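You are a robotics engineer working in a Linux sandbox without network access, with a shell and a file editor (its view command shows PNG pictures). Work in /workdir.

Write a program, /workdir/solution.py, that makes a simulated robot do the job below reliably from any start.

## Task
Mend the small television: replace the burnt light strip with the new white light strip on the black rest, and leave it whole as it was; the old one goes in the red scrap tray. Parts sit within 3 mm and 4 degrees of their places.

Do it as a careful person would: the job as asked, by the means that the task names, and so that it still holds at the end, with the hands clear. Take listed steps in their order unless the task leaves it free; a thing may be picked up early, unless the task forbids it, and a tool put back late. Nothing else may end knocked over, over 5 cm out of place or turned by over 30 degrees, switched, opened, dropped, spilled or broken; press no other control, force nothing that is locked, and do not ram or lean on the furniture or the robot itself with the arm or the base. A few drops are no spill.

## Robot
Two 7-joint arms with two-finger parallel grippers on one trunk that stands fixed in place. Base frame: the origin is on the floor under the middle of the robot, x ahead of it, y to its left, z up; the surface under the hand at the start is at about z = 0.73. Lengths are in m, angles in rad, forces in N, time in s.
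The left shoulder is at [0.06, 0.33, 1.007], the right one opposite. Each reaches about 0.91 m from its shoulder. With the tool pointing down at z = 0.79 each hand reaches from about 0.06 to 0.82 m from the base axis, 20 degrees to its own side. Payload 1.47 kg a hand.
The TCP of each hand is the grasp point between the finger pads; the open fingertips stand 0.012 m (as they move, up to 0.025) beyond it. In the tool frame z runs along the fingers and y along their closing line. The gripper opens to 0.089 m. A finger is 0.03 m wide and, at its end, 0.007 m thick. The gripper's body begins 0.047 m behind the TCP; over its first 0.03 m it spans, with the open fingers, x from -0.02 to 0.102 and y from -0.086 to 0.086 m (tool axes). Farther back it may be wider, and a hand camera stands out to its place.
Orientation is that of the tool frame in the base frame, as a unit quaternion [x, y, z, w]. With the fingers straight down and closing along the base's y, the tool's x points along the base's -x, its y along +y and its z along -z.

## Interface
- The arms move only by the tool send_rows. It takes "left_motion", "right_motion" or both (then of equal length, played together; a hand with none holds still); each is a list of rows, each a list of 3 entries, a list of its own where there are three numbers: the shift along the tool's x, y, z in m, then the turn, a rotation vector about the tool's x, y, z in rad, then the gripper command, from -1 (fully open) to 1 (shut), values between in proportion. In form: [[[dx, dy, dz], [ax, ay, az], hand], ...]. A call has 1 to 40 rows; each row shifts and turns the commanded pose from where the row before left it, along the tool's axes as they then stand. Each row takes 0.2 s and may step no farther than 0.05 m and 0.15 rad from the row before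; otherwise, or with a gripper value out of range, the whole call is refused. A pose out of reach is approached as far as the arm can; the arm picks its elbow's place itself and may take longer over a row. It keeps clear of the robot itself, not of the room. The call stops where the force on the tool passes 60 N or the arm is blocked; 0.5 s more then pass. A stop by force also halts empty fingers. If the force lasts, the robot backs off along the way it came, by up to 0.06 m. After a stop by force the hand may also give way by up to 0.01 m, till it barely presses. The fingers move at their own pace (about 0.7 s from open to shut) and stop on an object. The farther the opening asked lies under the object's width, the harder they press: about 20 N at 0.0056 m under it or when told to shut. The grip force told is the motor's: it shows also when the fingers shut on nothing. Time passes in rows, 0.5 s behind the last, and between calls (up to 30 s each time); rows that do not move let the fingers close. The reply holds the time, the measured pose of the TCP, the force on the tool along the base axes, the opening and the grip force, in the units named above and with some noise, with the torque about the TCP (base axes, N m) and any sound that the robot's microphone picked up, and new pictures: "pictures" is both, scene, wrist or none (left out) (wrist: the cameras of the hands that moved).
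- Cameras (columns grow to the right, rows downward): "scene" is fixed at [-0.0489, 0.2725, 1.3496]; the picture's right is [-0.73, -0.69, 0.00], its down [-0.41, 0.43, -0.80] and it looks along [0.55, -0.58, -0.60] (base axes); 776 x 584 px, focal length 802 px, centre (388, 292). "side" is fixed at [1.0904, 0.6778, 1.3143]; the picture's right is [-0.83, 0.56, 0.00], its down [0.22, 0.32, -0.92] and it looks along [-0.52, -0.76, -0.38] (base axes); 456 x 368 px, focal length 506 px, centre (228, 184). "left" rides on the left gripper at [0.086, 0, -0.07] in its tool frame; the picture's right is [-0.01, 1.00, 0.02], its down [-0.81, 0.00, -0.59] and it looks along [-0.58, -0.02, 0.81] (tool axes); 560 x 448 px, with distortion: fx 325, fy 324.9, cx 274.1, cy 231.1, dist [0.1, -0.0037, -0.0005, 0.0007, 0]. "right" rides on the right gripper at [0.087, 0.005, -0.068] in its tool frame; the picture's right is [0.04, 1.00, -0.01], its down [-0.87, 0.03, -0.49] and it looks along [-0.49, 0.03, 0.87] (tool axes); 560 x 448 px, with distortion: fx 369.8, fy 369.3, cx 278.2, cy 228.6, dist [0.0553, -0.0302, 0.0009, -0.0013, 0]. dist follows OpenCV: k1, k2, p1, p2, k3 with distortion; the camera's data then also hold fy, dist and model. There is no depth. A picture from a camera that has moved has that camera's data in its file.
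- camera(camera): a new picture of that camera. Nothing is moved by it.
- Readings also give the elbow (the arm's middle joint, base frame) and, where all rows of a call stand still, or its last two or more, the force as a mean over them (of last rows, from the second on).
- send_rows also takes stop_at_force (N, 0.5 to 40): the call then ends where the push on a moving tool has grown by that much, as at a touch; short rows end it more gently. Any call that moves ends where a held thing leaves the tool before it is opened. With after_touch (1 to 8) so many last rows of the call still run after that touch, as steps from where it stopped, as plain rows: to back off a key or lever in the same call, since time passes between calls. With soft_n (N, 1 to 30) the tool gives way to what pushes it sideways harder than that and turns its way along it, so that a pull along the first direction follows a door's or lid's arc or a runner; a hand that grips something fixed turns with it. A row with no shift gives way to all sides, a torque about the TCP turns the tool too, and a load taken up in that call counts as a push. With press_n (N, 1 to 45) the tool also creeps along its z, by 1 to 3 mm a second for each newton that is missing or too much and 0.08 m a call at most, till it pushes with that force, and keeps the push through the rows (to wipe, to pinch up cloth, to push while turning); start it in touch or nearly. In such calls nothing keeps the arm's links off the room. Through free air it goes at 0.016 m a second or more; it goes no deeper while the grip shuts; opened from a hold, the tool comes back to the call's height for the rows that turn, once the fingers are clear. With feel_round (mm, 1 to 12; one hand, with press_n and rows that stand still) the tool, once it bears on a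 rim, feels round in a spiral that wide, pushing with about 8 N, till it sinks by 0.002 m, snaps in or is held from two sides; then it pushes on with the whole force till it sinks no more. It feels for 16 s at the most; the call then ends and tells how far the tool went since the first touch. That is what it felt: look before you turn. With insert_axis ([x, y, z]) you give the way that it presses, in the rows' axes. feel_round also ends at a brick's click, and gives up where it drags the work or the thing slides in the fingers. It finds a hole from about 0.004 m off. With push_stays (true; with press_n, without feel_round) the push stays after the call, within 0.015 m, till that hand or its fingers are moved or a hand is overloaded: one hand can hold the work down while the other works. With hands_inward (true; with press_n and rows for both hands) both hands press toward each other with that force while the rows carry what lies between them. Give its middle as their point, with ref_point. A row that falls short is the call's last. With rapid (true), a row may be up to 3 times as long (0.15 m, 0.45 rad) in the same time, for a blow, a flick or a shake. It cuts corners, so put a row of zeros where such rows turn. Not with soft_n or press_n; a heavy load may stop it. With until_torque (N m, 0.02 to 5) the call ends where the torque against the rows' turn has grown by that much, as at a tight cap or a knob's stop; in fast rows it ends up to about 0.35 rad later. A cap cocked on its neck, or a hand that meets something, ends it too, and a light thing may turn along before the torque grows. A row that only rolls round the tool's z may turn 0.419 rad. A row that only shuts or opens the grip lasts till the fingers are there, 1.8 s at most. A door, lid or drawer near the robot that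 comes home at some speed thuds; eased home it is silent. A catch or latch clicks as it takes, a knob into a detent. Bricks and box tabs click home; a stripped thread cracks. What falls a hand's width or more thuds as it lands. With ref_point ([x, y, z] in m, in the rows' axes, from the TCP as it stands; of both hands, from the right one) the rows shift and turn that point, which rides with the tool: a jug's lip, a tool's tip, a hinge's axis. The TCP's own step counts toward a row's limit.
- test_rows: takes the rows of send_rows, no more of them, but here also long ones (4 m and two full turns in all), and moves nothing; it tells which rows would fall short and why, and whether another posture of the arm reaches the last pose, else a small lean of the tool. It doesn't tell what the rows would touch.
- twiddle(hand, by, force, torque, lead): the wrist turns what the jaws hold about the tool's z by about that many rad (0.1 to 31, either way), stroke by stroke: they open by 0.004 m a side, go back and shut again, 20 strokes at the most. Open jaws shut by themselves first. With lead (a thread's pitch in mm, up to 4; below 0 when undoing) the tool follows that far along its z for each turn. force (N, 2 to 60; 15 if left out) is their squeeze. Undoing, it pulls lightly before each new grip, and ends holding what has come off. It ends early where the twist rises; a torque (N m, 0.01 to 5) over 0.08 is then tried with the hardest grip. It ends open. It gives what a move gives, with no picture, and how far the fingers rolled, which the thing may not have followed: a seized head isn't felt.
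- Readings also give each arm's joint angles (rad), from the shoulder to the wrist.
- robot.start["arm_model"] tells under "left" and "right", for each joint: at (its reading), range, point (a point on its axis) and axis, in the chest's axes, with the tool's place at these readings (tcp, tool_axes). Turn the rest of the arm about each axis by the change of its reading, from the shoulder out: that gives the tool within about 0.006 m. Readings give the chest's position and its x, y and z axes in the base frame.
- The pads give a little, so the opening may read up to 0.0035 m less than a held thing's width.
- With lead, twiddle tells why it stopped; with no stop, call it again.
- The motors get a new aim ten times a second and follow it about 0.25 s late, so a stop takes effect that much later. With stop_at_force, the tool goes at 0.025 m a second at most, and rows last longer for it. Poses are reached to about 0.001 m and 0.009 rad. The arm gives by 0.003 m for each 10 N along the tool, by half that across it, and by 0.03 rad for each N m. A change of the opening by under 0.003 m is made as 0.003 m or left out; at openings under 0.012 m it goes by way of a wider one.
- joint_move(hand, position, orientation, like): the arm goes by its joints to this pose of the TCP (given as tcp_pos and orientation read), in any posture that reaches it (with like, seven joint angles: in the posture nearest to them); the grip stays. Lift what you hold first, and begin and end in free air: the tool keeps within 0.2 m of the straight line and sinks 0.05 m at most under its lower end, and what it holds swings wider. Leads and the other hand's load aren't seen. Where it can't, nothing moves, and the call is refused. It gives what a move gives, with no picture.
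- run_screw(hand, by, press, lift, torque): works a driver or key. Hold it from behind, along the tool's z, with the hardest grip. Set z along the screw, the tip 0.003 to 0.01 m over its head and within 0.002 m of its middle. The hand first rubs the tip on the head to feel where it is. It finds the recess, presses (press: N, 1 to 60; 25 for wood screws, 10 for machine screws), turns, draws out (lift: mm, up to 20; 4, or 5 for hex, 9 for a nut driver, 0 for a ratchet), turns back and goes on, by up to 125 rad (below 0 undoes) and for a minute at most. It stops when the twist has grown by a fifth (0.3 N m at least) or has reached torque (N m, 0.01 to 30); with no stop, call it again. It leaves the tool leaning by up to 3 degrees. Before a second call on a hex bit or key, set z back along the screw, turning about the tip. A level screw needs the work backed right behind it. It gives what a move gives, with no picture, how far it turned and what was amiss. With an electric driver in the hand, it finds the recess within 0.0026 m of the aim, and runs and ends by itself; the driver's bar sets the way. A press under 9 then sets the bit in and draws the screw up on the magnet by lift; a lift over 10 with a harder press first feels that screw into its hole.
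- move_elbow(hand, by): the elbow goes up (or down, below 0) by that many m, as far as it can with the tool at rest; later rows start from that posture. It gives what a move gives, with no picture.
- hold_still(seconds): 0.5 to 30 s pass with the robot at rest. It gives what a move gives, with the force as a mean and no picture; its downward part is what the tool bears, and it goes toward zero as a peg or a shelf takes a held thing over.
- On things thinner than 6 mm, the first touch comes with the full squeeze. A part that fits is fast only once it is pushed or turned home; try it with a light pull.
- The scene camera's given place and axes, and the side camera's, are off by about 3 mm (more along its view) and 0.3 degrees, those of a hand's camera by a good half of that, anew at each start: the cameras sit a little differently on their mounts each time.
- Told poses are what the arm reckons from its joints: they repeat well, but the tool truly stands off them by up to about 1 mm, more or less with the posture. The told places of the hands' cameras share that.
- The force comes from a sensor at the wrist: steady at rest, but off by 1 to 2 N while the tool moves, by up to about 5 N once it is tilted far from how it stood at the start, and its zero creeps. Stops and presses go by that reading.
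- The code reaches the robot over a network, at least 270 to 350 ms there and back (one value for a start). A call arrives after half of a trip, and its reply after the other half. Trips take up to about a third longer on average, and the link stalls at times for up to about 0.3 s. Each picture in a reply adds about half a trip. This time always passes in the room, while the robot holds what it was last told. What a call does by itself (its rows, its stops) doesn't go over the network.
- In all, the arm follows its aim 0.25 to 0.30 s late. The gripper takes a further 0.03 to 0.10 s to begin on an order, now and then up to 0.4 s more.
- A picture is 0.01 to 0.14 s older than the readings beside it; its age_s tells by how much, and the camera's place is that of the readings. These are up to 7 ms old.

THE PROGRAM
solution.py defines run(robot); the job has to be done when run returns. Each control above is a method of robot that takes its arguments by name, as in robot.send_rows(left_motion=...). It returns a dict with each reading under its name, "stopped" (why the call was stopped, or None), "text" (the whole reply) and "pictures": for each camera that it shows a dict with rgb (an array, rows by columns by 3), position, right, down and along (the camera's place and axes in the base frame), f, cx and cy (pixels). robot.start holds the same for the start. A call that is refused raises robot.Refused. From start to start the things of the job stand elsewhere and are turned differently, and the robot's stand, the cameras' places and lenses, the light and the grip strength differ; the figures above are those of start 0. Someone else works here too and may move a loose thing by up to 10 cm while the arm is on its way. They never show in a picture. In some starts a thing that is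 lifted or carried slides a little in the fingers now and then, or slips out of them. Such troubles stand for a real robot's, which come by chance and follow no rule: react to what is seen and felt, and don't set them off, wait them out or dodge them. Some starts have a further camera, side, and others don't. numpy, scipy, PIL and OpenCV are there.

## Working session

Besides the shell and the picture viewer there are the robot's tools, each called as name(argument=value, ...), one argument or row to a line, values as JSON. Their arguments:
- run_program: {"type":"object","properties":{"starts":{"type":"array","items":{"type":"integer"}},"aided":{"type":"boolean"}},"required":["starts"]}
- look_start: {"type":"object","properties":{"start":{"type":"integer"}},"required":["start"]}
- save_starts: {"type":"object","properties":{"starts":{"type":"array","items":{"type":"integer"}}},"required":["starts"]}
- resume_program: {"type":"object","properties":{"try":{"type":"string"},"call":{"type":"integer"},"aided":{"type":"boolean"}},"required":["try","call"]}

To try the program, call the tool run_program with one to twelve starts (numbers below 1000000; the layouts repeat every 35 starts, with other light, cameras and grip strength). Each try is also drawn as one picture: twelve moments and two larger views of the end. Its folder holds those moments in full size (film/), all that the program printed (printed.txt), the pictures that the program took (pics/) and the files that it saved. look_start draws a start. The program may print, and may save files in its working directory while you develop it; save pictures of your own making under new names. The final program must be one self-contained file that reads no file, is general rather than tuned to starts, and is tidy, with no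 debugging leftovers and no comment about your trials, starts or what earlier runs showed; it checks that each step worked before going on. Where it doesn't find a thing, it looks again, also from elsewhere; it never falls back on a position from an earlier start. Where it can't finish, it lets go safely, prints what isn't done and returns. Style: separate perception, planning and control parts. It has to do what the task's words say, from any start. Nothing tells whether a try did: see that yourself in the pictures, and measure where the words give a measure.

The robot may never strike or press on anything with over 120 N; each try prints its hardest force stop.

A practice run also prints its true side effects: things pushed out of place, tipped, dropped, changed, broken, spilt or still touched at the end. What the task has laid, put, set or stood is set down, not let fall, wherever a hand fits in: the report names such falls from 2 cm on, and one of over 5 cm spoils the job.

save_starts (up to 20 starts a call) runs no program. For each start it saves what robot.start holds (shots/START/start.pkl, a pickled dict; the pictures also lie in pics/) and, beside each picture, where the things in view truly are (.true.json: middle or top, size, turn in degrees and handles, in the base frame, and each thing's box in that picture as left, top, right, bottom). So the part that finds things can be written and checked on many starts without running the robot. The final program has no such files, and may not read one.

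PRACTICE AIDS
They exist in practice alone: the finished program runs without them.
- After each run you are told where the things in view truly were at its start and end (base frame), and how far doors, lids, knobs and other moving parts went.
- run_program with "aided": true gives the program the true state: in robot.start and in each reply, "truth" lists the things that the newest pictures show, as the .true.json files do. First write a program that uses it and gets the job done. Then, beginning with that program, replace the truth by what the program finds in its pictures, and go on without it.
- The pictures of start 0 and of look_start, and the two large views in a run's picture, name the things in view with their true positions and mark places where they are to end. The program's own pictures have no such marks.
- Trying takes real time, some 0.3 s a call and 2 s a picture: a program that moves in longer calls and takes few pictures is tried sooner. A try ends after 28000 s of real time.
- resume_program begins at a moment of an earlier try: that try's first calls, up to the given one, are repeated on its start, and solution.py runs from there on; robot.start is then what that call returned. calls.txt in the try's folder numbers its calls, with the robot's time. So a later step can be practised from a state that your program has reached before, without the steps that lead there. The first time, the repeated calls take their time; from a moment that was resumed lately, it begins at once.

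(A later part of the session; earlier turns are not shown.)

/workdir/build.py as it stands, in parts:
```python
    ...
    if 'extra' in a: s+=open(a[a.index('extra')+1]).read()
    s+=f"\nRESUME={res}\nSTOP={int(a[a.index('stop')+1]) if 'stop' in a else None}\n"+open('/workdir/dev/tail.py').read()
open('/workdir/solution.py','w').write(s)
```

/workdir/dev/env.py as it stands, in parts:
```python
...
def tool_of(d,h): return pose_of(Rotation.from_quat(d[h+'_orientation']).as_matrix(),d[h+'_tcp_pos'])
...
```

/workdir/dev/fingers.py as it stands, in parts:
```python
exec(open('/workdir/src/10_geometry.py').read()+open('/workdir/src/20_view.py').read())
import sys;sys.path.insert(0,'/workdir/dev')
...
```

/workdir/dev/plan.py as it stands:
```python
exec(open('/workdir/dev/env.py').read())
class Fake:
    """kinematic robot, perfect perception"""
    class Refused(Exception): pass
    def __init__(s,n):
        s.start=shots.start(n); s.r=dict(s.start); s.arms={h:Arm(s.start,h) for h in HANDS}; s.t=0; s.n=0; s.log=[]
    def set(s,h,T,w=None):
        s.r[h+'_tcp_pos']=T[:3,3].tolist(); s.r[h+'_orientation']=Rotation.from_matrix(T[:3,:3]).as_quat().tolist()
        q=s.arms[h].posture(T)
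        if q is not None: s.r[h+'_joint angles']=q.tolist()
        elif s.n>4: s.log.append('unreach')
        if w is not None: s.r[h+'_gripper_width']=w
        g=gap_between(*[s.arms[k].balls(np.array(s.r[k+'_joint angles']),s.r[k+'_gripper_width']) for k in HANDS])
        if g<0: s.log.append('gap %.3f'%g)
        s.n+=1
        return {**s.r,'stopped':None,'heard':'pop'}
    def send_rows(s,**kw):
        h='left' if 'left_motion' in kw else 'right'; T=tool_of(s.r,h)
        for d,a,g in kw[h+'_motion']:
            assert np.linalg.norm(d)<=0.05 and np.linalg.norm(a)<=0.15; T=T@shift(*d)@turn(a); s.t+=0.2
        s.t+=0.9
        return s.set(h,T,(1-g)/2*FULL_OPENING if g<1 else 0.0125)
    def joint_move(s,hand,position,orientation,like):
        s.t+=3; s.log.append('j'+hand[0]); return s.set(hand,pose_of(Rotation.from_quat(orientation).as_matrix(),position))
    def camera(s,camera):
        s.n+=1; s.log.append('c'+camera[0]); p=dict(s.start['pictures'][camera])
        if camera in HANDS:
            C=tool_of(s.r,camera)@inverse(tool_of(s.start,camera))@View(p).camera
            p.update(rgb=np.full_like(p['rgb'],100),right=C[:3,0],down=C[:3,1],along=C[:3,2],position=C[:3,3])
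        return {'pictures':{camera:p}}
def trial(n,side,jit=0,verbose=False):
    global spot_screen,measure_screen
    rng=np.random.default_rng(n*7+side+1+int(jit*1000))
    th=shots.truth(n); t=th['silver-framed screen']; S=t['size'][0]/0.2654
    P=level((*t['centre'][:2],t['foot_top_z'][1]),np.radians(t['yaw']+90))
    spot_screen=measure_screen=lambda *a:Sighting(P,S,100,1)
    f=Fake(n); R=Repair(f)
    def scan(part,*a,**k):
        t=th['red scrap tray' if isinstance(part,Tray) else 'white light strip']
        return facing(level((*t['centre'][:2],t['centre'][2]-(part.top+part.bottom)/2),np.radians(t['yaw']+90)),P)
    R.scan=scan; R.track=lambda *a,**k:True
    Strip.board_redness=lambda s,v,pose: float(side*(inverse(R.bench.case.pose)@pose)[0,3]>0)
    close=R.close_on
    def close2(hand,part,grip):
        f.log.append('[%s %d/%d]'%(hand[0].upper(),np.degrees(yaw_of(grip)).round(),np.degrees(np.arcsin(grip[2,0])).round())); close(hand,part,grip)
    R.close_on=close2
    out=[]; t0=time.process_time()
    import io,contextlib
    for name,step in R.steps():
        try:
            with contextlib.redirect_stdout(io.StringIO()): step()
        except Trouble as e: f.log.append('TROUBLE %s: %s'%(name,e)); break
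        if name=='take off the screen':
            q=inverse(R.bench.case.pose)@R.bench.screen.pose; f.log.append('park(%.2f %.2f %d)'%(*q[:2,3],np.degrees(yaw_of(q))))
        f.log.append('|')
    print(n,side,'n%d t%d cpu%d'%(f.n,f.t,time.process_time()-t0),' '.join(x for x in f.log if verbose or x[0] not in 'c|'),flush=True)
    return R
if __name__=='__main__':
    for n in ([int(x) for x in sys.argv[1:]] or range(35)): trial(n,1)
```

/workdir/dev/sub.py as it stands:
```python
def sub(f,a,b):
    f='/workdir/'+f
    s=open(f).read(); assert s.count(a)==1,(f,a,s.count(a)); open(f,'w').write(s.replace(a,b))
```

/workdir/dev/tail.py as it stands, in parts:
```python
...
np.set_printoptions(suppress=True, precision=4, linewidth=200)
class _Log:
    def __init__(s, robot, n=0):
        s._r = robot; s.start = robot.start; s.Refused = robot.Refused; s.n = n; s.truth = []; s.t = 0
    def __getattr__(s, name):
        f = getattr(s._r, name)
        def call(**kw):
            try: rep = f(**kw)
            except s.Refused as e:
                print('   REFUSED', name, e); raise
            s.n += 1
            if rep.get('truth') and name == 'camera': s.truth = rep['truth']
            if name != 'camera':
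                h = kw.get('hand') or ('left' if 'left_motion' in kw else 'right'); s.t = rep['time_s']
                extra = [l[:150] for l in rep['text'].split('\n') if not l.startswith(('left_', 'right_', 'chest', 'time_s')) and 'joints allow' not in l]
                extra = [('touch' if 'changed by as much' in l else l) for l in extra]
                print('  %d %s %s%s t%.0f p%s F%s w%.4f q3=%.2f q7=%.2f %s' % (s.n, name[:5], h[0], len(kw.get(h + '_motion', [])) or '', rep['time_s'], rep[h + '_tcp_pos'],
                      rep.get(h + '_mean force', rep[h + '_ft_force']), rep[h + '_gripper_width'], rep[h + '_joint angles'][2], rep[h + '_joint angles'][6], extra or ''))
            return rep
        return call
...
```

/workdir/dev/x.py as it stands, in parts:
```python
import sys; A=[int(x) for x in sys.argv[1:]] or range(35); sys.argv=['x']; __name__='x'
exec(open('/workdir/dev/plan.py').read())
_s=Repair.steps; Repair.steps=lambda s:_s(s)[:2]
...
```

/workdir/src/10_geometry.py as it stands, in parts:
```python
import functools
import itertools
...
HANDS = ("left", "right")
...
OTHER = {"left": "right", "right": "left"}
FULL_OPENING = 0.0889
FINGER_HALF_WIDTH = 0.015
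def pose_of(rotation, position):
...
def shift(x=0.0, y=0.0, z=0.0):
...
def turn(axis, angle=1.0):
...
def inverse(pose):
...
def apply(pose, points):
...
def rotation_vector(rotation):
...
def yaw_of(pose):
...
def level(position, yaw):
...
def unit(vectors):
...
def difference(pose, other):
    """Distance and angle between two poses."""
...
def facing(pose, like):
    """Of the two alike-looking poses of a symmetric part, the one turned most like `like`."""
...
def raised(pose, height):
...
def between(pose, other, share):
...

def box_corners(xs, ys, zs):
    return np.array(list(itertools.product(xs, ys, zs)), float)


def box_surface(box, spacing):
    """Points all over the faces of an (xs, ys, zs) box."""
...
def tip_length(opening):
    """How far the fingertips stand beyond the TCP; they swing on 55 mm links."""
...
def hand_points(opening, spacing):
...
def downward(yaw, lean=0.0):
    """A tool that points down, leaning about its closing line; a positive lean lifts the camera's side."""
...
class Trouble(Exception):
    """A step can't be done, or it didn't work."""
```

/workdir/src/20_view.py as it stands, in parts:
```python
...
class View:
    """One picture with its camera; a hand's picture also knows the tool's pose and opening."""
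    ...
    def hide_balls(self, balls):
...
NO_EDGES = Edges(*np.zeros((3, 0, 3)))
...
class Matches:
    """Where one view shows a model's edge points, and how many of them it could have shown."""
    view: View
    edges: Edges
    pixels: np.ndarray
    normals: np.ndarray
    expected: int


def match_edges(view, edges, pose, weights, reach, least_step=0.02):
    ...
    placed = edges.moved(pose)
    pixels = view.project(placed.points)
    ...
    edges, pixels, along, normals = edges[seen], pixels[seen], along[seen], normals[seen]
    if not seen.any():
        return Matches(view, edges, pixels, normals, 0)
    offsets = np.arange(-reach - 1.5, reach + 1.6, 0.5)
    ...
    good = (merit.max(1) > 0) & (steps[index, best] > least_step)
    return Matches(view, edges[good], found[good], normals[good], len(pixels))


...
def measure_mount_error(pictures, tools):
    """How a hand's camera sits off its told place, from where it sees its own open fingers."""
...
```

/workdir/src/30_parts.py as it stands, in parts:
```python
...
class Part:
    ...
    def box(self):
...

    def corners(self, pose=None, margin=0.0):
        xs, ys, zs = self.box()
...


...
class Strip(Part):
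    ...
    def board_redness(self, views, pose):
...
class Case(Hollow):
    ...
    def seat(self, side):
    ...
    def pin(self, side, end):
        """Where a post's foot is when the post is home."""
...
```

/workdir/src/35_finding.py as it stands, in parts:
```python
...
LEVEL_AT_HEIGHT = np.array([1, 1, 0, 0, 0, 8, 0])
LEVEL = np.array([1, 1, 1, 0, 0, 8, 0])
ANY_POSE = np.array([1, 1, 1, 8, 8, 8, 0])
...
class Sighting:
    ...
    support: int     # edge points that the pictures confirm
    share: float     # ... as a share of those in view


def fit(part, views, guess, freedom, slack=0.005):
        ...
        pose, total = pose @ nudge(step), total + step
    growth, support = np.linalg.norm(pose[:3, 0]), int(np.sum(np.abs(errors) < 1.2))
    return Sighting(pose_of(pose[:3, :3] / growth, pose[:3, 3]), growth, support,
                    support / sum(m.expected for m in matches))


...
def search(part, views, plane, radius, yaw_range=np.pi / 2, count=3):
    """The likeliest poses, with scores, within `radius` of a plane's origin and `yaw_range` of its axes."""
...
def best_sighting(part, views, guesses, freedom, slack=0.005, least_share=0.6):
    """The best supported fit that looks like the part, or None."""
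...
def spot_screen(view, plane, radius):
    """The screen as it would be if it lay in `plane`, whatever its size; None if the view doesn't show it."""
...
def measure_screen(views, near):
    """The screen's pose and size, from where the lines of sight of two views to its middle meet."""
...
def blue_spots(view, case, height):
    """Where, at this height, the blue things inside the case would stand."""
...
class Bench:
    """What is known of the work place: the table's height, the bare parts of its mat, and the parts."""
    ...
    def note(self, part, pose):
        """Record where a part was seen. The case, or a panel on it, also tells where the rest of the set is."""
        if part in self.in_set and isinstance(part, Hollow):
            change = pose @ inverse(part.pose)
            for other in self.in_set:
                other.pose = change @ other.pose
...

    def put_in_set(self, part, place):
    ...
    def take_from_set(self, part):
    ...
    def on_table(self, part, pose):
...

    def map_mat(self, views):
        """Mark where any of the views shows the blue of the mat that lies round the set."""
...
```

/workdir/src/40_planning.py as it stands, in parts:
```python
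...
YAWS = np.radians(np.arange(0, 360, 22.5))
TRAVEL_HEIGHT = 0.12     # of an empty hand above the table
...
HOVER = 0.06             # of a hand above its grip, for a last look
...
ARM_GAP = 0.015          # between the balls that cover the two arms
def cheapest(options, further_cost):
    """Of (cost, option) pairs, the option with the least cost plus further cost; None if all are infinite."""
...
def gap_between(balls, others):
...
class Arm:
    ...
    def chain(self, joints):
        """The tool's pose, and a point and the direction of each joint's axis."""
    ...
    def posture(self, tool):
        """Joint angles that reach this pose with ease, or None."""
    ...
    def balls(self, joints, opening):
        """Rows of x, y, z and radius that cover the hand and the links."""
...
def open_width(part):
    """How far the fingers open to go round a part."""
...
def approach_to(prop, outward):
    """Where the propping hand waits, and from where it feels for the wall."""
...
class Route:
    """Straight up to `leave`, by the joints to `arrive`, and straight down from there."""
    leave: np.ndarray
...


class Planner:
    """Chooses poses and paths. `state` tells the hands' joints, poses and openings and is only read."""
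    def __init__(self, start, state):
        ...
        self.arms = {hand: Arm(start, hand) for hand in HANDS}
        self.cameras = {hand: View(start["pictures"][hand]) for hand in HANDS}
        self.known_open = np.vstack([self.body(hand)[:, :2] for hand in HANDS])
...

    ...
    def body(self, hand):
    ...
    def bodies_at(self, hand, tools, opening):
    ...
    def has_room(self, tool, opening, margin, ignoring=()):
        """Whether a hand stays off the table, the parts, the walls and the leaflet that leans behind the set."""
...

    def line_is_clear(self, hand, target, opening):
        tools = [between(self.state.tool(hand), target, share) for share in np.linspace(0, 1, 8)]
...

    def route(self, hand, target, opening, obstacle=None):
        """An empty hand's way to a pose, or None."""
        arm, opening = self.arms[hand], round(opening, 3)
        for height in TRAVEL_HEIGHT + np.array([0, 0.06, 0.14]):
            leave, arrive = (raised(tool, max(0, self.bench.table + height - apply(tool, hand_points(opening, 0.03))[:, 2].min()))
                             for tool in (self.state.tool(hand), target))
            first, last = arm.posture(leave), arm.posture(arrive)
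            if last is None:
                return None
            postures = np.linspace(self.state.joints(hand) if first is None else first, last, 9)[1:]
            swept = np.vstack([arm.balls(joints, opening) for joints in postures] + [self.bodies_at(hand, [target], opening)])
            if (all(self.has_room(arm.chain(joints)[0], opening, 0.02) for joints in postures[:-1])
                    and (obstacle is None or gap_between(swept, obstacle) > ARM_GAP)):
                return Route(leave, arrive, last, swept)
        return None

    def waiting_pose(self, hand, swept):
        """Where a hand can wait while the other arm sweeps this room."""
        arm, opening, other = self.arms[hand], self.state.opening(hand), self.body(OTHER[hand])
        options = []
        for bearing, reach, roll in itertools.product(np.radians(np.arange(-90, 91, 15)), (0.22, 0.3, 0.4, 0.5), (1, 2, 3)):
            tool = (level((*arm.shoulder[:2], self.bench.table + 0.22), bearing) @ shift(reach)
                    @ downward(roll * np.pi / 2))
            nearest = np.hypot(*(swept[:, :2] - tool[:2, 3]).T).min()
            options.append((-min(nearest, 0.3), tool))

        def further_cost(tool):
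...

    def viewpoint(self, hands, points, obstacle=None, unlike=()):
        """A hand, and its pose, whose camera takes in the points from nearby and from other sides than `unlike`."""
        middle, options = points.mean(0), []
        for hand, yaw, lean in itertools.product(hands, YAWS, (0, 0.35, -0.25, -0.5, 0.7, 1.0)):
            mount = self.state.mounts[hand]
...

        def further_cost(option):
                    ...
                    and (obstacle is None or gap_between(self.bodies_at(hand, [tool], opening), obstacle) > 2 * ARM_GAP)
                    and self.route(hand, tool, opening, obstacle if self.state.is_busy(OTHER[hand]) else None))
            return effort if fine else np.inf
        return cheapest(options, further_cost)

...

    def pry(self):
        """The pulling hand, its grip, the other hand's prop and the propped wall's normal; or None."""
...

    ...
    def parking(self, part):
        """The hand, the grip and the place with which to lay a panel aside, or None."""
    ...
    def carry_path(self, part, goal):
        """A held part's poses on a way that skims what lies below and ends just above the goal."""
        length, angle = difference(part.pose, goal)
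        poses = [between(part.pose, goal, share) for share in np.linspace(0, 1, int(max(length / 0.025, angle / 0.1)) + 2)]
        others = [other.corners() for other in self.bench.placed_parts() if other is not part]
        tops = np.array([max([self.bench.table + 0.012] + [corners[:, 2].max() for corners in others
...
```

```bash
cd /workdir && cat > src/50_control.py <<'E'

# =============================================================================
# Control
# =============================================================================

class Hands:
    """Moves, grips and pictures. Rows count from the commanded pose, so that pose is kept track of as `aims`.

    Each move returns whether it was stopped.
    """
    MOST_ROWS = 40

    def __init__(self, robot):
        self.robot, self.readings = robot, dict(robot.start)
        self.aims = {hand: self.tool(hand) for hand in HANDS}
        self.asked_openings = dict.fromkeys(HANDS, FULL_OPENING)
        self.sounds = ""
        pictures = robot.start["pictures"]
        self.mounts = {hand: inverse(self.tool(hand)) @ View(pictures[hand]).camera for hand in HANDS}
        self.mount_errors = {hand: measure_mount_error([pictures[hand]], [self.tool(hand)])[0] for hand in HANDS}

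    def tool(self, hand):
        rotation = Rotation.from_quat(self.readings[f"{hand}_orientation"]).as_matrix()
        return pose_of(rotation, self.readings[f"{hand}_tcp_pos"])

    def joints(self, hand):
        return np.array(self.readings[f"{hand}_joint angles"])

    def opening(self, hand):
        return float(np.clip(self.readings[f"{hand}_gripper_width"], 0, FULL_OPENING))

    def force(self, hand):
        return np.array(self.readings.get(f"{hand}_mean force", self.readings[f"{hand}_ft_force"]))

    def heard(self):
        """The sounds since this was last asked."""
        sounds, self.sounds = self.sounds, ""
        return sounds

    def look(self, camera):
        reply = self.robot.camera(camera=camera)
        self.sounds += str(reply.get("heard", ""))
        picture = reply["pictures"][camera]
        if camera not in HANDS:
            return View(picture)
        tool = View(picture).camera @ inverse(self.mounts[camera])
        return View(picture, tool, self.opening(camera), self.mount_errors[camera])

    def move(self, hand, *poses, step=0.035, **options):
        """Go through the poses in straight lines, `step` m a row at the most."""
        path = [self.aims[hand]]
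        for pose in poses:
            length, angle = difference(path[-1], pose)
            path += steps_between(path[-1], pose, int(max(length / step, angle / 0.12)) + 1)[1:]
        stopped = self._send({hand: path}, **options) or difference(path[-1], self.tool(hand))[0] > 0.005
        # The joints' play scatters the readings round the aim, so a free hand's aim follows them only by half.
        self.aims[hand] = between(path[-1], self.tool(hand), 1.0 if stopped else 0.5)
        return stopped

    def touch(self, hand, pose, force=4.0, step=0.0015):
        """Creep toward a pose until something resists with this force."""
        start = self.aims[hand]
        stopped = self.move(hand, pose, step=step, stop_at_force=force)
        if stopped:
            way, gone = pose[:3, 3] - start[:3, 3], self.tool(hand)[:3, 3] - start[:3, 3]
            self.aims[hand] = between(start, pose, gone @ way / (way @ way))
        return stopped

    def strain(self, aims, rows=2):
        """Shift the aims of hands that are held back by what they touch, and let the forces settle."""
        stopped = self._send({hand: steps_between(self.aims[hand], aim, rows) + [aim] * 3 for hand, aim in aims.items()})
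        self.aims.update({hand: self.tool(hand) for hand in aims} if stopped else aims)
        return stopped

    def swing(self, hand, pose, posture):
        """Go to a pose by the joints, or else in a straight line."""
        try:
            reply = self.robot.joint_move(hand=hand, position=pose[:3, 3].tolist(), like=posture.tolist(),
                                          orientation=Rotation.from_matrix(pose[:3, :3]).as_quat().tolist())
        except self.robot.Refused:
            return self.move(hand, pose)
        stopped = self._note(reply)
        self.aims[hand] = self.tool(hand) if stopped else pose
        return stopped

    def set_opening(self, hand, opening):
        if abs(opening - self.asked_openings[hand]) > 0.002:
            self.asked_openings[hand] = opening
            self._send({hand: [self.aims[hand]] * 3})

    def _rows(self, hand, path):
        command = float(np.clip(1 - 2 * self.asked_openings[hand] / FULL_OPENING, -1, 1))
        changes = (inverse(before) @ after for before, after in zip(path, path[1:]))
        return [[change[:3, 3].round(7).tolist(), rotation_vector(change).round(7).tolist(), command] for change in changes]

    def _send(self, paths, **options):
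        for first in range(0, max(map(len, paths.values())) - 1, self.MOST_ROWS):
            motions = {f"{hand}_motion": self._rows(hand, path[first:first + self.MOST_ROWS + 1])
                       for hand, path in paths.items()}
            if self._note(self.robot.send_rows(**motions, **options)):
                return True
        return False

    def _note(self, reply):
        self.readings = {key: value for key, value in self.readings.items() if "mean force" not in key}
        self.readings.update(reply)
        self.sounds += str(reply.get("heard", ""))
        return bool(reply["stopped"])
E
cat > src/60_skills.py <<'E'

# =============================================================================
# Skills: each joins perception, planning and control, and raises Trouble if it didn't work
# =============================================================================

@dataclass
class Hold:
    hand: str
    part: Part
    grip: np.ndarray    # the tool's pose in the part's frame


def required(result, complaint):
    if result is None:
        raise Trouble(complaint)
    return result


class Worker:
    def __init__(self, robot):
        self.hands = Hands(robot)
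        self.planner = Planner(robot.start, self.hands)
        self.bench = self.hold = None

    def use(self, bench, views):
        self.bench = bench
        bench.map_mat(views)
        self.planner.use(bench)

    def idle_hands(self):
        return [hand for hand in HANDS if not (self.hold and self.hold.hand == hand)]

    # --- Going places ---

    def go(self, hand, *poses, step=0.035):
        if self.hands.move(hand, *poses, step=step):
            raise Trouble(f"the {hand} hand was stopped on its way")

    def travel(self, hand, target, opening=None, has_priority=True):
        """Bring an empty hand to a pose, over the parts and past the other arm."""
        opening = self.hands.asked_openings[hand] if opening is None else opening
        widest, start = max(opening, self.hands.opening(hand)), self.hands.aims[hand]
        other_yields = has_priority and not self.hold
        obstacle = None if other_yields else self.planner.body(OTHER[hand])
        route = required(self.planner.route(hand, target, widest, obstacle), f"the {hand} hand has no free way")
        if other_yields:
            self.make_way(OTHER[hand], route.swept)
        if difference(start, route.leave)[0] > 0.005:
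            self.go(hand, route.leave)
        self.hands.set_opening(hand, opening)
        if route.posture is not None and self.hands.swing(hand, route.arrive, route.posture):
            raise Trouble(f"the {hand} hand was stopped on its way")
        if max(difference(self.hands.aims[hand], target)) > 0.004:
            self.go(hand, target)

    def make_way(self, hand, swept):
        """Have an idle hand leave the room that the other arm is about to sweep."""
        if gap_between(swept, self.planner.body(hand)) < ARM_GAP:
            pose = required(self.planner.waiting_pose(hand, swept), f"the {hand} hand can't make way")
            self.travel(hand, pose, has_priority=False)

    # --- Looking ---

    def look(self, camera):
        view = self.hands.look(camera)
        for hand in HANDS:
            if hand != camera:
                view.hide_balls(self.planner.body(hand))
        return view

    def view_of(self, points, hands=HANDS, unlike=(), keep_out=None):
        """A picture of these points by an idle hand."""
        if self.hold and keep_out is None:
            keep_out = self.planner.body(self.hold.hand)
        choice = self.planner.viewpoint([hand for hand in self.idle_hands() if hand in hands], points, keep_out, unlike)
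        hand, tool = required(choice, "no camera can get a view")
        self.travel(hand, tool)
        return self.look(hand)

    def freedom(self, part):
        if isinstance(part, (Post, Tray)):
            return LEVEL_AT_HEIGHT
        return LEVEL if part in self.bench.in_set and not isinstance(part, Panel) else ANY_POSE

    def track(self, part, view):
        """Update a part's pose if the view shows it at or near the place where it is thought to be."""
        sighting = best_sighting(part, [view], [part.pose], self.freedom(part), slack=0.006, least_share=0.7)
        pose = sighting.pose if sighting else self.scan(part, [view], part.pose, 0.03)
        if pose is not None:
            self.bench.note(part, pose)
        return pose is not None

    def scan(self, part, views, near, radius, least_share=0.6):
        """Search pictures for a part within a radius; its pose, or None."""
        guesses = self.bench.guesses(part, views, near, radius)
        sighting = best_sighting(part, views, guesses, self.freedom(part), 0.008, least_share)
        return sighting and facing(sighting.pose, near)

    def locate(self, part):
        """Find a part anew: round its last place from two sides, then all over the mat."""
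        last = self.bench.on_table(part, self.bench.case.pose) if part.pose is None else part.pose
        round_set = [self.bench.on_table(part, self.bench.case.pose @ shift(x, y))
                     for x, y in ((-0.17, 0), (-0.15, -0.25), (-0.15, 0.25), (0.03, -0.28), (0.03, 0.3))]
        eyes = []
        for place in [last, last] + round_set:
            with contextlib.suppress(Trouble):
                view = self.view_of(part.corners(place, margin=0.07), unlike=eyes[-1:])
                eyes.append(view.eye)
                pose = self.scan(part, [view], pose_of(last[:3, :3], (*place[:2, 3], last[2, 3])), 0.2, least_share=0.45)
                if pose is not None:
                    pose = self.scan(part, [self.view_of(part.corners(pose, margin=0.02))], pose, 0.06)
                if pose is not None:
                    return self.bench.note(part, pose)
        raise Trouble(f"the {part.name} is nowhere to be seen")

    def inspect(self, part):
        """Have an idle hand see exactly where a part is."""
        if not self.track(part, self.view_of(part.corners(margin=0.015))):
            self.locate(part)

    # --- Taking parts ---

    def hover(self, part, choose, opening):
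        """Bring a hand to just above a part and take a last look. `choose` gives the hand, its pose on the part
        and whatever else; it is asked again whenever the part turns out to lie elsewhere."""
        for _ in range(4):
            choice = required(choose(), f"no hand can get at the {part.name}")
            (hand, grip), planned = choice[:2], part.pose
            self.travel(hand, raised(planned @ grip, HOVER), opening)
            view = self.look(hand)
            if part in self.bench.in_set and not isinstance(part, Panel) and not self.track(self.bench.case, view):
                self.locate(self.bench.case)
            elif not self.track(part, view):
                self.locate(part)
            elif np.all(difference(planned, part.pose) < np.array([0.01, 0.1])):
                return choice
        raise Trouble(f"the {part.name} doesn't show where it was seen before")

    def pick(self, part, choose):
        choice = self.hover(part, choose, open_width(part))
        hand, grip = choice[:2]
        target = part.pose @ grip
        self.go(hand, raised(target, 0.018))
        feeling = 0.004 if isinstance(part, Panel) else 0.0    # a panel's low frame needs the fingers right on its sheet
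        if self.hands.touch(hand, raised(target, -feeling)):
            if self.hands.tool(hand)[2, 3] > target[2, 3] + 0.003:
                raise Trouble(f"something keeps the fingers from the {part.name}")
            self.go(hand, raised(self.hands.aims[hand], 0.0015))
        self.hands.set_opening(hand, 0.0)
        self.hold = Hold(hand, part, grip)
        self.check_hold()
        return choice

    def check_hold(self):
        hand, part, grip = vars(self.hold).values()
        part.pose = self.hands.aims[hand] @ inverse(grip)
        if not -0.004 < self.hands.opening(hand) - part.grip_width < 0.005:
            self.hold = None
            part.pose = self.bench.fallen(part)
            raise Trouble(f"the {part.name} isn't between the fingers")

    def pull(self, most_force):
        """Pull the held part straight up, harder and harder; if it doesn't come, ease it back and return False."""
        hand = self.hold.hand
        start, unloaded = self.hands.aims[hand], self.hands.force(hand)[2]
        self.hands.heard()
        for height in np.arange(0.006, 0.02, 0.002):
            self.hands.strain({hand: raised(start, height)}, rows=4)
            load, rise = unloaded - self.hands.force(hand)[2], self.hands.tool(hand)[2, 3] - start[2, 3]
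            if "pop" in self.hands.heard() or (rise > 0.0035 and load < 4.0):
                self.check_hold()
                self.bench.take_from_set(self.hold.part)
                return True
            if load > most_force or rise > 0.007:
                break
        self.hands.strain({hand: start}, rows=6)
        return False

    def pry(self, prop, outward):
        """Draw the held corner of the screen up against the other hand's prop; whether the catch let go."""
        hand, screen, _ = vars(self.hold).values()
        helper, start, unloaded = OTHER[hand], self.hands.aims[hand], self.hands.force(hand)[2]
        waiting, near = (screen.pose @ pose for pose in approach_to(prop, outward))
        outward, corner = screen.pose[:3, :3] @ outward, screen.pose[:3, :2] @ np.sign(prop[:2, 3])
        self.travel(helper, waiting, 0.0)
        try:
            self.go(helper, near, step=0.02)
            self.hands.touch(helper, shift(*-0.014 * outward) @ near, force=2.5, step=0.001)
            propped, up, down = self.hands.aims[helper], 0.006, 0.0
            for stage in range(20):
                squeeze = (0.0015 + 0.001 * stage) * outward
                peeled = turn(np.cross(corner, Z), 0.025 + 0.0015 * stage) @ start
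                self.hands.strain({hand: pose_of(peeled[:3, :3], start[:3, 3] + squeeze + up * Z),
                                   helper: shift(*-squeeze - down * Z) @ propped}, rows=2 if stage else 4)
                rise, slid = self.hands.tool(hand)[2, 3] - start[2, 3], propped[2, 3] - self.hands.tool(helper)[2, 3]
                if "pop" in self.hands.heard():
                    return True
                if rise > 0.004 and unloaded - self.hands.force(hand)[2] < 3.0:
                    return self.hands.opening(hand) > screen.grip_width / 2
                # The corner is kept a little off the table, and the prop at the verge of sliding.
                up += 0.001 + 0.7 * (0.0045 - rise)
                down += 0.0008 + 0.5 * (0.0004 * stage - slid)
            return False
        finally:
            risen = raised(start, max(0.002, self.hands.tool(hand)[2, 3] - start[2, 3]))
            self.hands.strain({hand: risen, helper: near}, rows=5)
            self.hands.move(helper, waiting, step=0.02)

    # --- Moving and placing parts ---

    def move_held(self, *poses, step=0.025):
        """Move the held part through these poses."""
        hand, part, grip = vars(self.hold).values()
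        self.bench.take_from_set(part)
        stopped = self.hands.move(hand, *(pose @ grip for pose in poses), step=step)
        self.check_hold()
        if stopped:
            raise Trouble(f"the {part.name} was stopped on its way")

    def carry(self, goal):
        """Bring the held part to just above a place."""
        hand, part, grip = vars(self.hold).values()
        path = self.planner.carry_path(part, goal)
        self.make_way(OTHER[hand], self.planner.carry_room(hand, part, grip, path))
        self.move_held(raised(part.pose, 0.004), raised(part.pose, 0.01), *path)

    def see_held(self, view):
        """Take from a view how the part sits in the fingers."""
        hand, part, _ = vars(self.hold).values()
        if not self.track(part, view):
            raise Trouble(f"the {part.name} doesn't show in the hand")
        self.hold.grip = inverse(part.pose) @ self.hands.tool(hand)

    def lower(self, goal, creep=0.012, force=4.0):
        """Lower the held part until it bears, and tell how far above the goal that is."""
        hand, part, grip = vars(self.hold).values()
        if part.pose[2, 3] > goal[2, 3] + creep + 0.003:
            self.move_held(raised(goal, creep), step=0.012)
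        self.hands.touch(hand, raised(goal @ grip, -0.005), force)
        self.check_hold()
        return part.pose[2, 3] - goal[2, 3]

    def press(self, hand, most_force):
        """Press straight down, harder and harder, and ease off again; whether a catch was heard to take."""
        start, first_force = self.hands.aims[hand], self.hands.force(hand)[2]
        clicked = "snap" in self.hands.heard()
        for depth in np.arange(0.002, 0.03, 0.002):
            if clicked or self.hands.force(hand)[2] - first_force > most_force:
                break
            self.hands.strain({hand: raised(start, -depth)})
            clicked = "snap" in self.hands.heard()
        self.hands.strain({hand: raised(start, self.hands.tool(hand)[2, 3] - start[2, 3])})
        return clicked

    def release(self):
        hand, part, _ = vars(self.hold).values()
        self.hold = None
        self.hands.set_opening(hand, open_width(part))
        self.go(hand, raised(self.hands.aims[hand], 0.02), raised(self.hands.aims[hand], HOVER))
        return hand

    def let_go(self):
        """Set down whatever is held, right where it is."""
        if self.hold:
            with contextlib.suppress(Trouble):
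                part = self.hold.part
                self.lower(raised(part.pose, self.bench.table - part.corners()[:, 2].min()), creep=1.0)
                self.release()
E
cat > src/70_job.py <<'E'

# =============================================================================
# The job
# =============================================================================

ATTEMPTS = 4    # at each step


class Repair(Worker):
    """Each step can be begun again from wherever a failed attempt has left the parts."""

    def __init__(self, robot):
        super().__init__(robot)
        self.first_views = [View(picture, self.hands.tool(name), FULL_OPENING, self.hands.mount_errors[name])
                            if name in HANDS else View(picture) for name, picture in robot.start["pictures"].items()]
        self.latched = True
        self.side = None    # of the burnt strip

    def steps(self):
        return [("find the television", self.find_set),
                ("find the new strip and the scrap tray", self.find_loose_parts),
                ("take off the screen", self.take_off_screen),
                ("take off the diffuser", self.take_off_diffuser),
                ("tell which strip is burnt", self.find_burnt_strip),
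                ("pull the first post", functools.partial(self.pull_post, 1)),
                ("pull the second post", functools.partial(self.pull_post, -1)),
                ("put the burnt strip in the scrap tray", self.scrap_old_strip),
                ("fit the new strip", self.fit_new_strip),
                ("press on the first post", functools.partial(self.refit_post, 1)),
                ("press on the second post", functools.partial(self.refit_post, -1)),
                ("put back the diffuser", self.refit_diffuser),
                ("put back the screen", self.refit_screen),
                ("click the screen home", self.click_screen)]

    def find_set(self):
        sightings = [spot_screen(view, shift(0.55, 0, 0.79), 0.6) for view in self.first_views]
        rough = required(max(filter(None, sightings), key=lambda s: s.support * s.share, default=None), "no screen")
        self.use(Bench(rough.pose, rough.growth), self.first_views)
        views = []
        for hand in HANDS:
            views.append(self.view_of(self.bench.screen.corners(margin=0.03), [hand], [view.eye for view in views]))
        exact = required(measure_screen(views, rough.pose), "the screen doesn't show from nearby")
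        self.first_views += views + [self.look("scene")]
        self.use(Bench(exact.pose, exact.growth), self.first_views)

    def find_loose_parts(self):
        for part, rest_height in ((self.bench.new_strip, 0.012), (self.bench.tray, 0.0)):
            near = raised(self.bench.on_table(part, self.bench.case.pose @ shift(-0.1)), rest_height)
            for views in ([view for view in self.first_views if view.tool is not None], self.first_views[:1]):
                if part.pose is None:
                    part.pose = self.scan(part, views, near, 0.4)
            if part.pose is None:
                self.locate(part)

    def take_off_screen(self):
        bench, screen = self.bench, self.bench.screen
        if self.latched:
            _, _, prop, outward = self.pick(screen, self.planner.pry)
            self.latched = not self.pry(prop, outward)
            self.let_go()
            if self.latched:
                raise Trouble("its catch doesn't let go")
        for side in (1, -1):
            if not self.planner.parking(screen):
                beside = bench.on_table(screen, bench.case.pose @ shift(-0.05, side * 0.3))
                self.first_views.append(self.view_of(screen.corners(beside, margin=0.04)))
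                self.use(bench, self.first_views)
        _, _, place = self.pick(screen, lambda: self.planner.parking(screen))
        if screen in bench.in_set:
            self.latched = not self.pull(most_force=8.0)
            if self.latched:
                raise Trouble("its catch still holds")
            bench.put_in_set(bench.diffuser, shift(z=bench.diffuser.seat_height))
        self.set_down(place)

    def take_off_diffuser(self):
        diffuser, screen = self.bench.diffuser, self.bench.screen
        self.bring_over(diffuser, screen, -diffuser.bottom)
        self.lower(raised(screen.pose, -diffuser.bottom))
        self.release()

    def bring_over(self, panel, base, height):
        """Carry a panel to just above its place on a base, while the other hand watches; returns that place."""
        hand, grip = self.pick(panel, lambda: self.planner.grip(panel, raised(base.pose, height)))
        for _ in range(3):
            place = raised(base.pose, height)
            room = self.planner.carry_room(hand, panel, grip, self.planner.carry_path(panel, place))
            points = np.vstack([base.corners(margin=0.005), panel.corners(raised(place, 0.025), margin=0.005)])
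            if not self.track(base, self.view_of(points, keep_out=room)):
                self.locate(base)
            elif difference(place, raised(base.pose, height))[0] < 0.012:
                place = raised(level(base.pose[:3, 3], yaw_of(base.pose)), height)
                self.carry(place)
                self.see_held(self.look(OTHER[hand]))
                return place
        raise Trouble(f"the {base.name} doesn't show where it was seen before")

    def set_down(self, place):
        part = self.hold.part
        self.carry(place)
        if self.lower(place) > 0.006:
            raise Trouble(f"something lies where the {part.name} is to go")
        part.pose = place
        return self.release()

    def find_burnt_strip(self):
        bench, case = self.bench, self.bench.case
        view = self.view_of(case.corners(margin=0.015))
        if not self.track(case, view):
            self.locate(case)
            raise Trouble("the case has been moved")
        redness = {side: bench.old_strip.board_redness([view], case.pose @ case.seat(side)) for side in (-1, 1)}
        self.side = max(redness, key=redness.get)
        if not redness[self.side] > redness[-self.side] + 0.1:
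            raise Trouble("both strips look alike")
        bench.put_in_set(bench.old_strip, case.seat(self.side))
        for (side, end), post in bench.posts.items():
            bench.put_in_set(post, case.pin(side, end))

    def pull_post(self, end):
        case, post = self.bench.case, self.bench.posts[self.side, end]
        lane = shift(0, end * 0.08 * case.scale, -case.depth)
        self.pick(post, lambda: self.planner.grip(post, case.pose @ lane))
        if post in self.bench.in_set and not self.pull(most_force=20.0):
            raise Trouble("it doesn't come off")
        self.move_held(*(raised(case.pose @ place, 0.011) for place in (case.pin(self.side, end), raised(lane, 0.002))), step=0.012)
        self.lower(case.pose @ lane, creep=0.004)
        self.release()
        self.bench.put_in_set(post, lane)

    def scrap_old_strip(self):
        strip, tray = self.bench.old_strip, self.bench.tray
        self.inspect(tray)
        place = facing(raised(tray.pose, -tray.depth - strip.bottom), strip.pose)
        self.pick(strip, lambda: self.planner.grip(strip, place))
        self.bench.case.filled_seats = (-self.side,)
        self.set_down(place)

    def fit_new_strip(self):
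        strip, case = self.bench.new_strip, self.bench.case
        strip.pose = facing(strip.pose, case.pose)
        hand, _ = self.pick(strip, lambda: self.planner.grip(strip, case.pose @ case.seat(self.side)))
        self.carry(case.pose @ case.seat(self.side))
        strip.outline_shows = False
        for height in (0.014, 0.011):
            view = self.look(hand)
            if not self.track(case, view):
                raise Trouble("not seen")
            self.see_held(view)
            self.move_held(raised(case.pose @ case.seat(self.side), height), step=0.01)
        print("short", self.lower(case.pose @ case.seat(self.side)))
        self.release()
        view = self.look(hand)
        self.track(case, view), self.track(strip, view)
        print("seated", difference(strip.pose, case.pose @ case.seat(self.side)))
        self.bench.put_in_set(strip, case.seat(self.side))
        case.filled_seats = (-1, 1)

    def refit_post(self, end):
        case, post = self.bench.case, self.bench.posts[self.side, end]
        hand, _ = self.pick(post, lambda: self.planner.grip(post, case.pose @ case.pin(self.side, end)))
        goal = case.pose @ case.pin(self.side, end)
        self.move_held(raised(post.pose, 0.013), raised(goal, 0.011), step=0.012)
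        self.look(hand)
        self.hands.heard()
        print("short", self.lower(goal))
        print("click", self.press(hand, 20.0))
        self.release()
        self.bench.put_in_set(post, case.pin(self.side, end))
        self.track(post, self.look(hand))

    def refit_diffuser(self):
        self.refit_panel(self.bench.diffuser, self.bench.case, self.bench.diffuser.seat_height)

    def refit_screen(self):
        screen, diffuser = self.bench.screen, self.bench.diffuser
        self.refit_panel(screen, diffuser, screen.seat_height - diffuser.seat_height)

    def refit_panel(self, panel, base, height):
        place, overlap = self.bring_over(panel, base, height), -panel.bottom - height
        watcher = OTHER[self.hold.hand]
        for gap in (0.005, 0.003):
            self.move_held(raised(place, overlap + gap), step=0.005)
            self.see_held(self.look(watcher))
        self.move_held(raised(place, overlap + 0.002), step=0.005)
        print("short", self.lower(place, creep=0.03))
        self.release()
        self.track(panel, self.look(watcher))
        print("seated", (inverse(place) @ panel.pose)[:3, 3], rotation_vector(inverse(place) @ panel.pose))
        self.bench.in_set.append(panel)

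    def click_screen(self):
        screen = self.bench.screen
        hand, pose = self.hover(screen, lambda: self.planner.fingertip_on(screen, -screen.depth * Z), 0.0)
        target = screen.pose @ pose
        self.go(hand, raised(target, 0.008))
        self.hands.heard()
        self.hands.touch(hand, raised(target, -0.008))
        print("click", self.press(hand, 35.0))
        self.go(hand, raised(target, HOVER))
        self.inspect(screen)


def run(robot):
    repair = Repair(robot)
    steps = repair.steps()
    for index, (name, step) in enumerate(steps):
        for _ in range(ATTEMPTS):
            try:
                step()
                break
            except Trouble as trouble:
                print(f"Couldn't {name}: {trouble}.")
                repair.let_go()
        else:
            print("Not done:", "; ".join(name for name, _ in steps[index:]))
            break
E
cat > /tmp/e1.py <<'E'
exec(open('/workdir/dev/sub.py').read())
G='src/10_geometry.py'; F='src/35_finding.py'; P='src/40_planning.py'
sub(G,"import functools","import contextlib\nimport functools")
sub(G,'''def box_corners(''','''def steps_between(pose, other, count):
    return [between(pose, other, share) for share in np.linspace(0, 1, count + 1)]


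def box_corners(''')
s=open('/workdir/'+P).read()
a=s.index('    def line_is_clear'); b=s.index('    def waiting_pose')
s=s[:a]+'''    def route(self, hand, target, opening, obstacle=None):
        """An empty hand's way to a pose, or None."""
        arm, start, opening = self.arms[hand], self.state.tool(hand), round(opening, 3)

        def is_free(tools, margin, swept):
            return (all(self.has_room(tool, opening, margin) for tool in tools)
                    and (obstacle is None or gap_between(swept, obstacle) > ARM_GAP))

        if self.effort(hand, target) < 0.04:
            line = steps_between(start, target, 7)
            swept = self.bodies_at(hand, line[1::3], opening)
            if is_free(line, 0.005, swept):
                return Route(start, target, None, swept)
        for height in self.bench.table + TRAVEL_HEIGHT + np.array([0, 0.06, 0.14]):
            leave, arrive = (raised(tool, max(0, height - apply(tool, hand_points(opening, 0.03))[:, 2].min()))
                             for tool in (start, target))
            first, last = arm.posture(leave), arm.posture(arrive)
            if last is None:
                return None
            postures = np.linspace(self.state.joints(hand) if first is None else first, last, 9)[1:]
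            swept = np.vstack([arm.balls(joints, opening) for joints in postures] + [self.bodies_at(hand, [target], opening)])
            if is_free((arm.chain(joints)[0] for joints in postures[:-1]), 0.02, swept):
                return Route(leave, arrive, last, swept)
        return None

'''+s[b:]
s=s.replace('''    """Straight up to `leave`, by the joints to `arrive`, and straight down from there."""''','''    """Straight up to `leave`, by the joints to `arrive` (in a straight line if there is no posture), and down."""''')
s=s.replace("self.route(hand, tool, opening, obstacle if self.state.is_busy(OTHER[hand]) else None))\n            return effort if fine else np.inf",
 "self.route(hand, tool, opening, None if obstacle is None else others[hand]))\n            if not fine:\n                return np.inf\n            return effort + 0.1 * (gap_between(self.bodies_at(hand, [tool], opening), others[hand]) < ARM_GAP)")
s=s.replace("        middle, options = points.mean(0), []\n","        middle, options, others = points.mean(0), [], {hand: self.body(OTHER[hand]) for hand in hands}\n")
s=s.replace('''    def pry(self):''','''    def fingertip_on(self, part, spot):
        """A hand, and its pose in the part's frame, that puts its shut fingertips on a spot; or None."""
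        options = [(abs(lean), (hand, shift(*spot) @ downward(yaw, lean)
                                @ shift(np.sign(lean) * FINGER_HALF_WIDTH, 0, -tip_length(0.0))))
                   for hand, yaw, lean in itertools.product(HANDS, YAWS, (0, 0.2, -0.2, 0.4))]

        def further_cost(option):
            tool = part.pose @ option[1]
            effort = self.effort(option[0], raised(tool, HOVER + 0.05), tool)
            return effort if effort < np.inf and self.has_room(tool, 0.0, 0.005, [part]) else np.inf
        return cheapest(options, further_cost)

    def pry(self):''')
s+='''
    def carry_room(self, hand, part, grip, path):
        """Balls that cover the arm and its load along a path."""
        stations = path[::3] + path[-1:]
        load = np.vstack([apply(pose, box_surface(part.box(), 0.04)) for pose in stations])
        arm = self.bodies_at(hand, [pose @ grip for pose in stations + [raised(path[-1], HOVER)]], open_width(part))
        return np.vstack([arm, np.insert(load, 3, 0.02, axis=1)])
'''
s=s.replace('''        poses = [between(part.pose, goal, share) for share in np.linspace(0, 1, int(max(length / 0.025, angle / 0.1)) + 2)]
''','''        poses = steps_between(part.pose, goal, int(max(length / 0.025, angle / 0.1)) + 1)
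        back = self.bench.case.pose[:3, 0]    # no corner may swing out toward the leaflet
        reaches = np.array([np.max(part.corners(pose) @ back) for pose in poses])
        excess = np.maximum(reaches - np.linspace(reaches[0], reaches[-1], len(poses)), 0)
        poses = [shift(*-amount * back) @ pose for pose, amount in zip(poses, excess)]
''')
open('/workdir/'+P,'w').write(s)

# perception: share per direction, guesses, fallen
V='src/20_view.py'
sub(V,'''    normals: np.ndarray
    expected: int
''','''    normals: np.ndarray
    expected: Edges
''')
sub(V,'''"""Where one view shows a model's edge points, and how many of them it could have shown."""''','''"""Where one view shows a model's edge points, and which of them it could have shown."""''')
sub(V,"Matches(view, edges, pixels, normals, 0)","Matches(view, edges, pixels, normals, edges)")
sub(V,"normals[good], len(pixels))","normals[good], edges)")
sub(V,"sum(m.expected for m in matches)","sum(len(m.expected.points) for m in matches)")
sub(F,'''    growth, support = np.linalg.norm(pose[:3, 0]), int(np.sum(np.abs(errors) < 1.2))
    return Sighting(pose_of(pose[:3, :3] / growth, pose[:3, 3]), growth, support,
                    support / sum(m.expected for m in matches))
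''','''    confirmed = sum((m.edges for m in matches), NO_EDGES)[np.abs(errors) < 1.2]
    found, expected = (np.bincount(np.abs(edges.tangents[:, 1]) > 0.5, minlength=2)
                       for edges in (confirmed, sum((m.expected for m in matches), NO_EDGES)))
    growth = np.linalg.norm(pose[:3, 0])
    return Sighting(pose_of(pose[:3, :3] / growth, pose[:3, 3]), growth, found.sum(), np.min(found / np.maximum(expected, 6)))
''')
sub(F,"    share: float     # ... as a share of those in view","    share: float     # ... as a share of those in view, along or across the part, whichever is less")
sub(F,'''            change = pose @ inverse(part.pose)
''','''            change = self.on_table(part, pose) @ inverse(self.on_table(part, part.pose))
''')
sub(F,'''    def map_mat(''','''    def fallen(self, part):
        """Where a part that has left the fingers is likely to lie."""
        if part in self.in_set:
            return part.pose
        floors = [self.table]
        for other in (self.case, self.screen, self.diffuser, self.tray):
            if other is not part and other.pose is not None and other.covers(part.pose[:3, 3]):
                floors.append(other.pose[2, 3] - (0.0 if isinstance(part, Panel) else other.depth))
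        return level((*part.pose[:2, 3], min(part.pose[2, 3], max(floors) - part.bottom)), yaw_of(part.pose))

    def guesses(self, part, views, near, radius):
        """Rough poses of what looks like the part, within a radius and at the heights where it may lie."""
        if isinstance(part, Post):
            floor = self.case.pose[2, 3] - self.case.depth
            others = [post.pose[:2, 3] for post in self.posts.values() if post is not part]
            return [level((*spot[:2], floor), yaw_of(near)) for spot in blue_spots(views[0], self.case, floor + part.top / 2)
                    if cdist([spot[:2]], others).min() > 0.01]
        heights = [near[2, 3]]
        if part not in self.in_set and part is not self.tray:
            lying = self.table - part.bottom
            heights += [height for height in (lying + 0.005, lying + 0.03) if abs(height - near[2, 3]) > 0.01]
        return [pose for height in heights
                for _, pose in search(part, views, level((*near[:2, 3], height), yaw_of(near)), radius)]

    def map_mat(''')
sub('src/30_parts.py','''    def corners(self, pose=None, margin=0.0):''','''    def covers(self, points, margin=0.0):
        """Whether points lie within the part's outline, as seen from above."""
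        return bool(np.all(np.abs(apply(inverse(self.pose), points)[..., :2]) < self.half + margin))

    def corners(self, pose=None, margin=0.0):''')

T='dev/tail.py'
sub(T,"class _Log:","""import builtins as _bi
_LOGF = open('log.txt', 'w')
def print(*a):
    _bi.print(*a, file=_LOGF, flush=True)
    if not str(a[0]).startswith((' ', '==', 'TROUBLE')): _bi.print(*a)
class _Log:""")
sub(T,"""rep[h + '_joint angles'][6], extra or ''))""","""rep[h + '_joint angles'][6], extra or ''))
                if 'left_motion' in kw and 'right_motion' in kw: print('          r p%s F%s w%.4f' % (rep['right_tcp_pos'], rep.get('right_mean force', rep['right_ft_force']), rep['right_gripper_width']))""")

D='dev/plan.py'
s=open('/workdir/'+D).read()
a=s.index('    def send_rows'); b=s.index('    def joint_move')
s=s[:a]+'''    def send_rows(s,**kw):
        for h in HANDS:
            if h+'_motion' not in kw: continue
            T=tool_of(s.r,h)
            for d,a,g in kw[h+'_motion'][:-3 if 'stop_at_force' in kw and len(kw[h+'_motion'])>3 else None]:
                assert np.linalg.norm(d)<=0.05 and np.linalg.norm(a)<=0.15; T=T@shift(*d)@turn(a); s.t+=0.2
            s.t+=0.9
            rep=s.set(h,T,(1-g)/2*FULL_OPENING if g<1 else 0.012)
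        return rep
'''+s[b:]
s=s.replace("'heard':'pop'","'heard':'pop snap'").replace("if g<0:","if g<(-0.018 if s.r['left_gripper_width']==s.r['right_gripper_width']==0.012 else 0):")
a=s.index('    close=R.close_on'); b=s.index('    out=[]')
s=s[:a]+'''    hover=R.hover
    def hover2(part,*a):
        c=hover(part,*a); hand,grip=c[:2]
        f.log.append('[%s %d/%d]'%(hand[0].upper(),np.degrees(yaw_of(grip)).round(),np.degrees(np.arcsin(grip[2,0])).round())); return c
    R.hover=hover2
    vo=R.view_of
    def vo2(points,*a,**k):
        v=vo(points,*a,**k); d=v.eye-points.mean(0)
        if 'keep_out' in k: f.log.append('W%.2f/%d'%(np.linalg.norm(d),np.degrees(np.arccos(unit(d)[2]))))
        return v
    R.view_of=vo2
'''+s[b:]
s=s.replace("x[0] not in 'c|'","x[0] not in 'c|j'").replace("trial(n,1)\n","trial(n,int(os.environ.get('SIDE',1)))\n").replace("class Fake:","import os\nclass Fake:")
open('/workdir/'+D,'w').write(s)
E
python /tmp/e1.py; time (OMP_NUM_THREADS=1 python dev/plan.py $(seq 0 17) > /tmp/p0.txt 2>&1 & OMP_NUM_THREADS=1 python dev/plan.py $(seq 18 34) > /tmp/p1.txt 2>&1; wait); cat /tmp/p0.txt /tmp/p1.txt
```

```text
0 1 n12 t19 cpu1 [L -90/0] TROUBLE take off the screen: the right hand has no free way
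1 1 n12 t19 cpu2 [R 90/0] TROUBLE take off the screen: the left hand has no free way
2 1 n13 t22 cpu2 [L -90/0] TROUBLE take off the screen: the right hand has no free way
3 1 n12 t19 cpu1 [R 90/0] TROUBLE take off the screen: the left hand has no free way
4 1 n12 t19 cpu2 [L -90/0] TROUBLE take off the screen: the right hand has no free way
5 1 n12 t19 cpu1 [L -90/0] TROUBLE take off the screen: the right hand has no free way
6 1 n13 t22 cpu2 [L -90/0] TROUBLE take off the screen: the right hand has no free way
7 1 n12 t20 cpu1 [R 90/0] TROUBLE take off the screen: the left hand has no free way
8 1 n12 t19 cpu1 [R 90/0] TROUBLE take off the screen: the left hand has no free way
9 1 n13 t22 cpu2 [L -90/0] TROUBLE take off the screen: the right hand has no free way
10 1 n12 t19 cpu1 [R 90/0] TROUBLE take off the screen: the left hand has no free way
11 1 n13 t21 cpu2 [L -90/0] TROUBLE take off the screen: the right hand has no free way
12 1 n13 t22 cpu2 [L -90/0] TROUBLE take off the screen: the right hand has no free way
13 1 n11 t16 cpu2 [R -180/0] TROUBLE take off the screen: the left hand has no free way
14 1 n12 t19 cpu2 [R -180/0] TROUBLE take off the screen: the left hand has no free way
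15 1 n12 t19 cpu2 [L 180/0] TROUBLE take off the screen: the right hand has no free way
16 1 n12 t19 cpu2 [R 90/0] TROUBLE take off the screen: the left hand has no free way
17 1 n12 t19 cpu2 [R 90/0] TROUBLE take off the screen: the left hand has no free way
18 1 n13 t21 cpu3 [L -90/0] TROUBLE take off the screen: the right hand has no free way
19 1 n13 t22 cpu3 [L -90/0] TROUBLE take off the screen: the right hand has no free way
20 1 n12 t19 cpu1 [R 90/0] TROUBLE take off the screen: the left hand has no free way
21 1 n13 t23 cpu2 [L -90/0] TROUBLE take off the screen: the right hand has no free way
22 1 n12 t18 cpu1 [R 90/0] TROUBLE take off the screen: the left hand has no free way
23 1 n12 t19 cpu2 [R 90/0] TROUBLE take off the screen: the left hand has no free way
24 1 n12 t19 cpu2 [L 180/0] TROUBLE take off the screen: the right hand has no free way
25 1 n12 t18 cpu2 [R 90/0] TROUBLE take off the screen: the left hand has no free way
26 1 n13 t22 cpu3 [L -90/0] TROUBLE take off the screen: the right hand has no free way
27 1 n13 t22 cpu2 [L -90/0] TROUBLE take off the screen: the right hand has no free way
28 1 n12 t19 cpu1 [R 90/0] TROUBLE take off the screen: the left hand has no free way
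29 1 n12 t20 cpu2 [R 90/0] TROUBLE take off the screen: the left hand has no free way
30 1 n12 t19 cpu2 [R -180/0] TROUBLE take off the screen: the left hand has no free way
31 1 n12 t20 cpu2 [L -90/0] TROUBLE take off the screen: the right hand has no free way
32 1 n12 t19 cpu2 [R 180/0] TROUBLE take off the screen: the left hand has no free way
33 1 n12 t18 cpu1 [L -90/0] TROUBLE take off the screen: the right hand has no free way
34 1 n13 t22 cpu2 [L -90/0] TROUBLE take off the screen: the right hand has no free way
real	0m42.921s
user	1m20.732s
sys	0m1.362s
```

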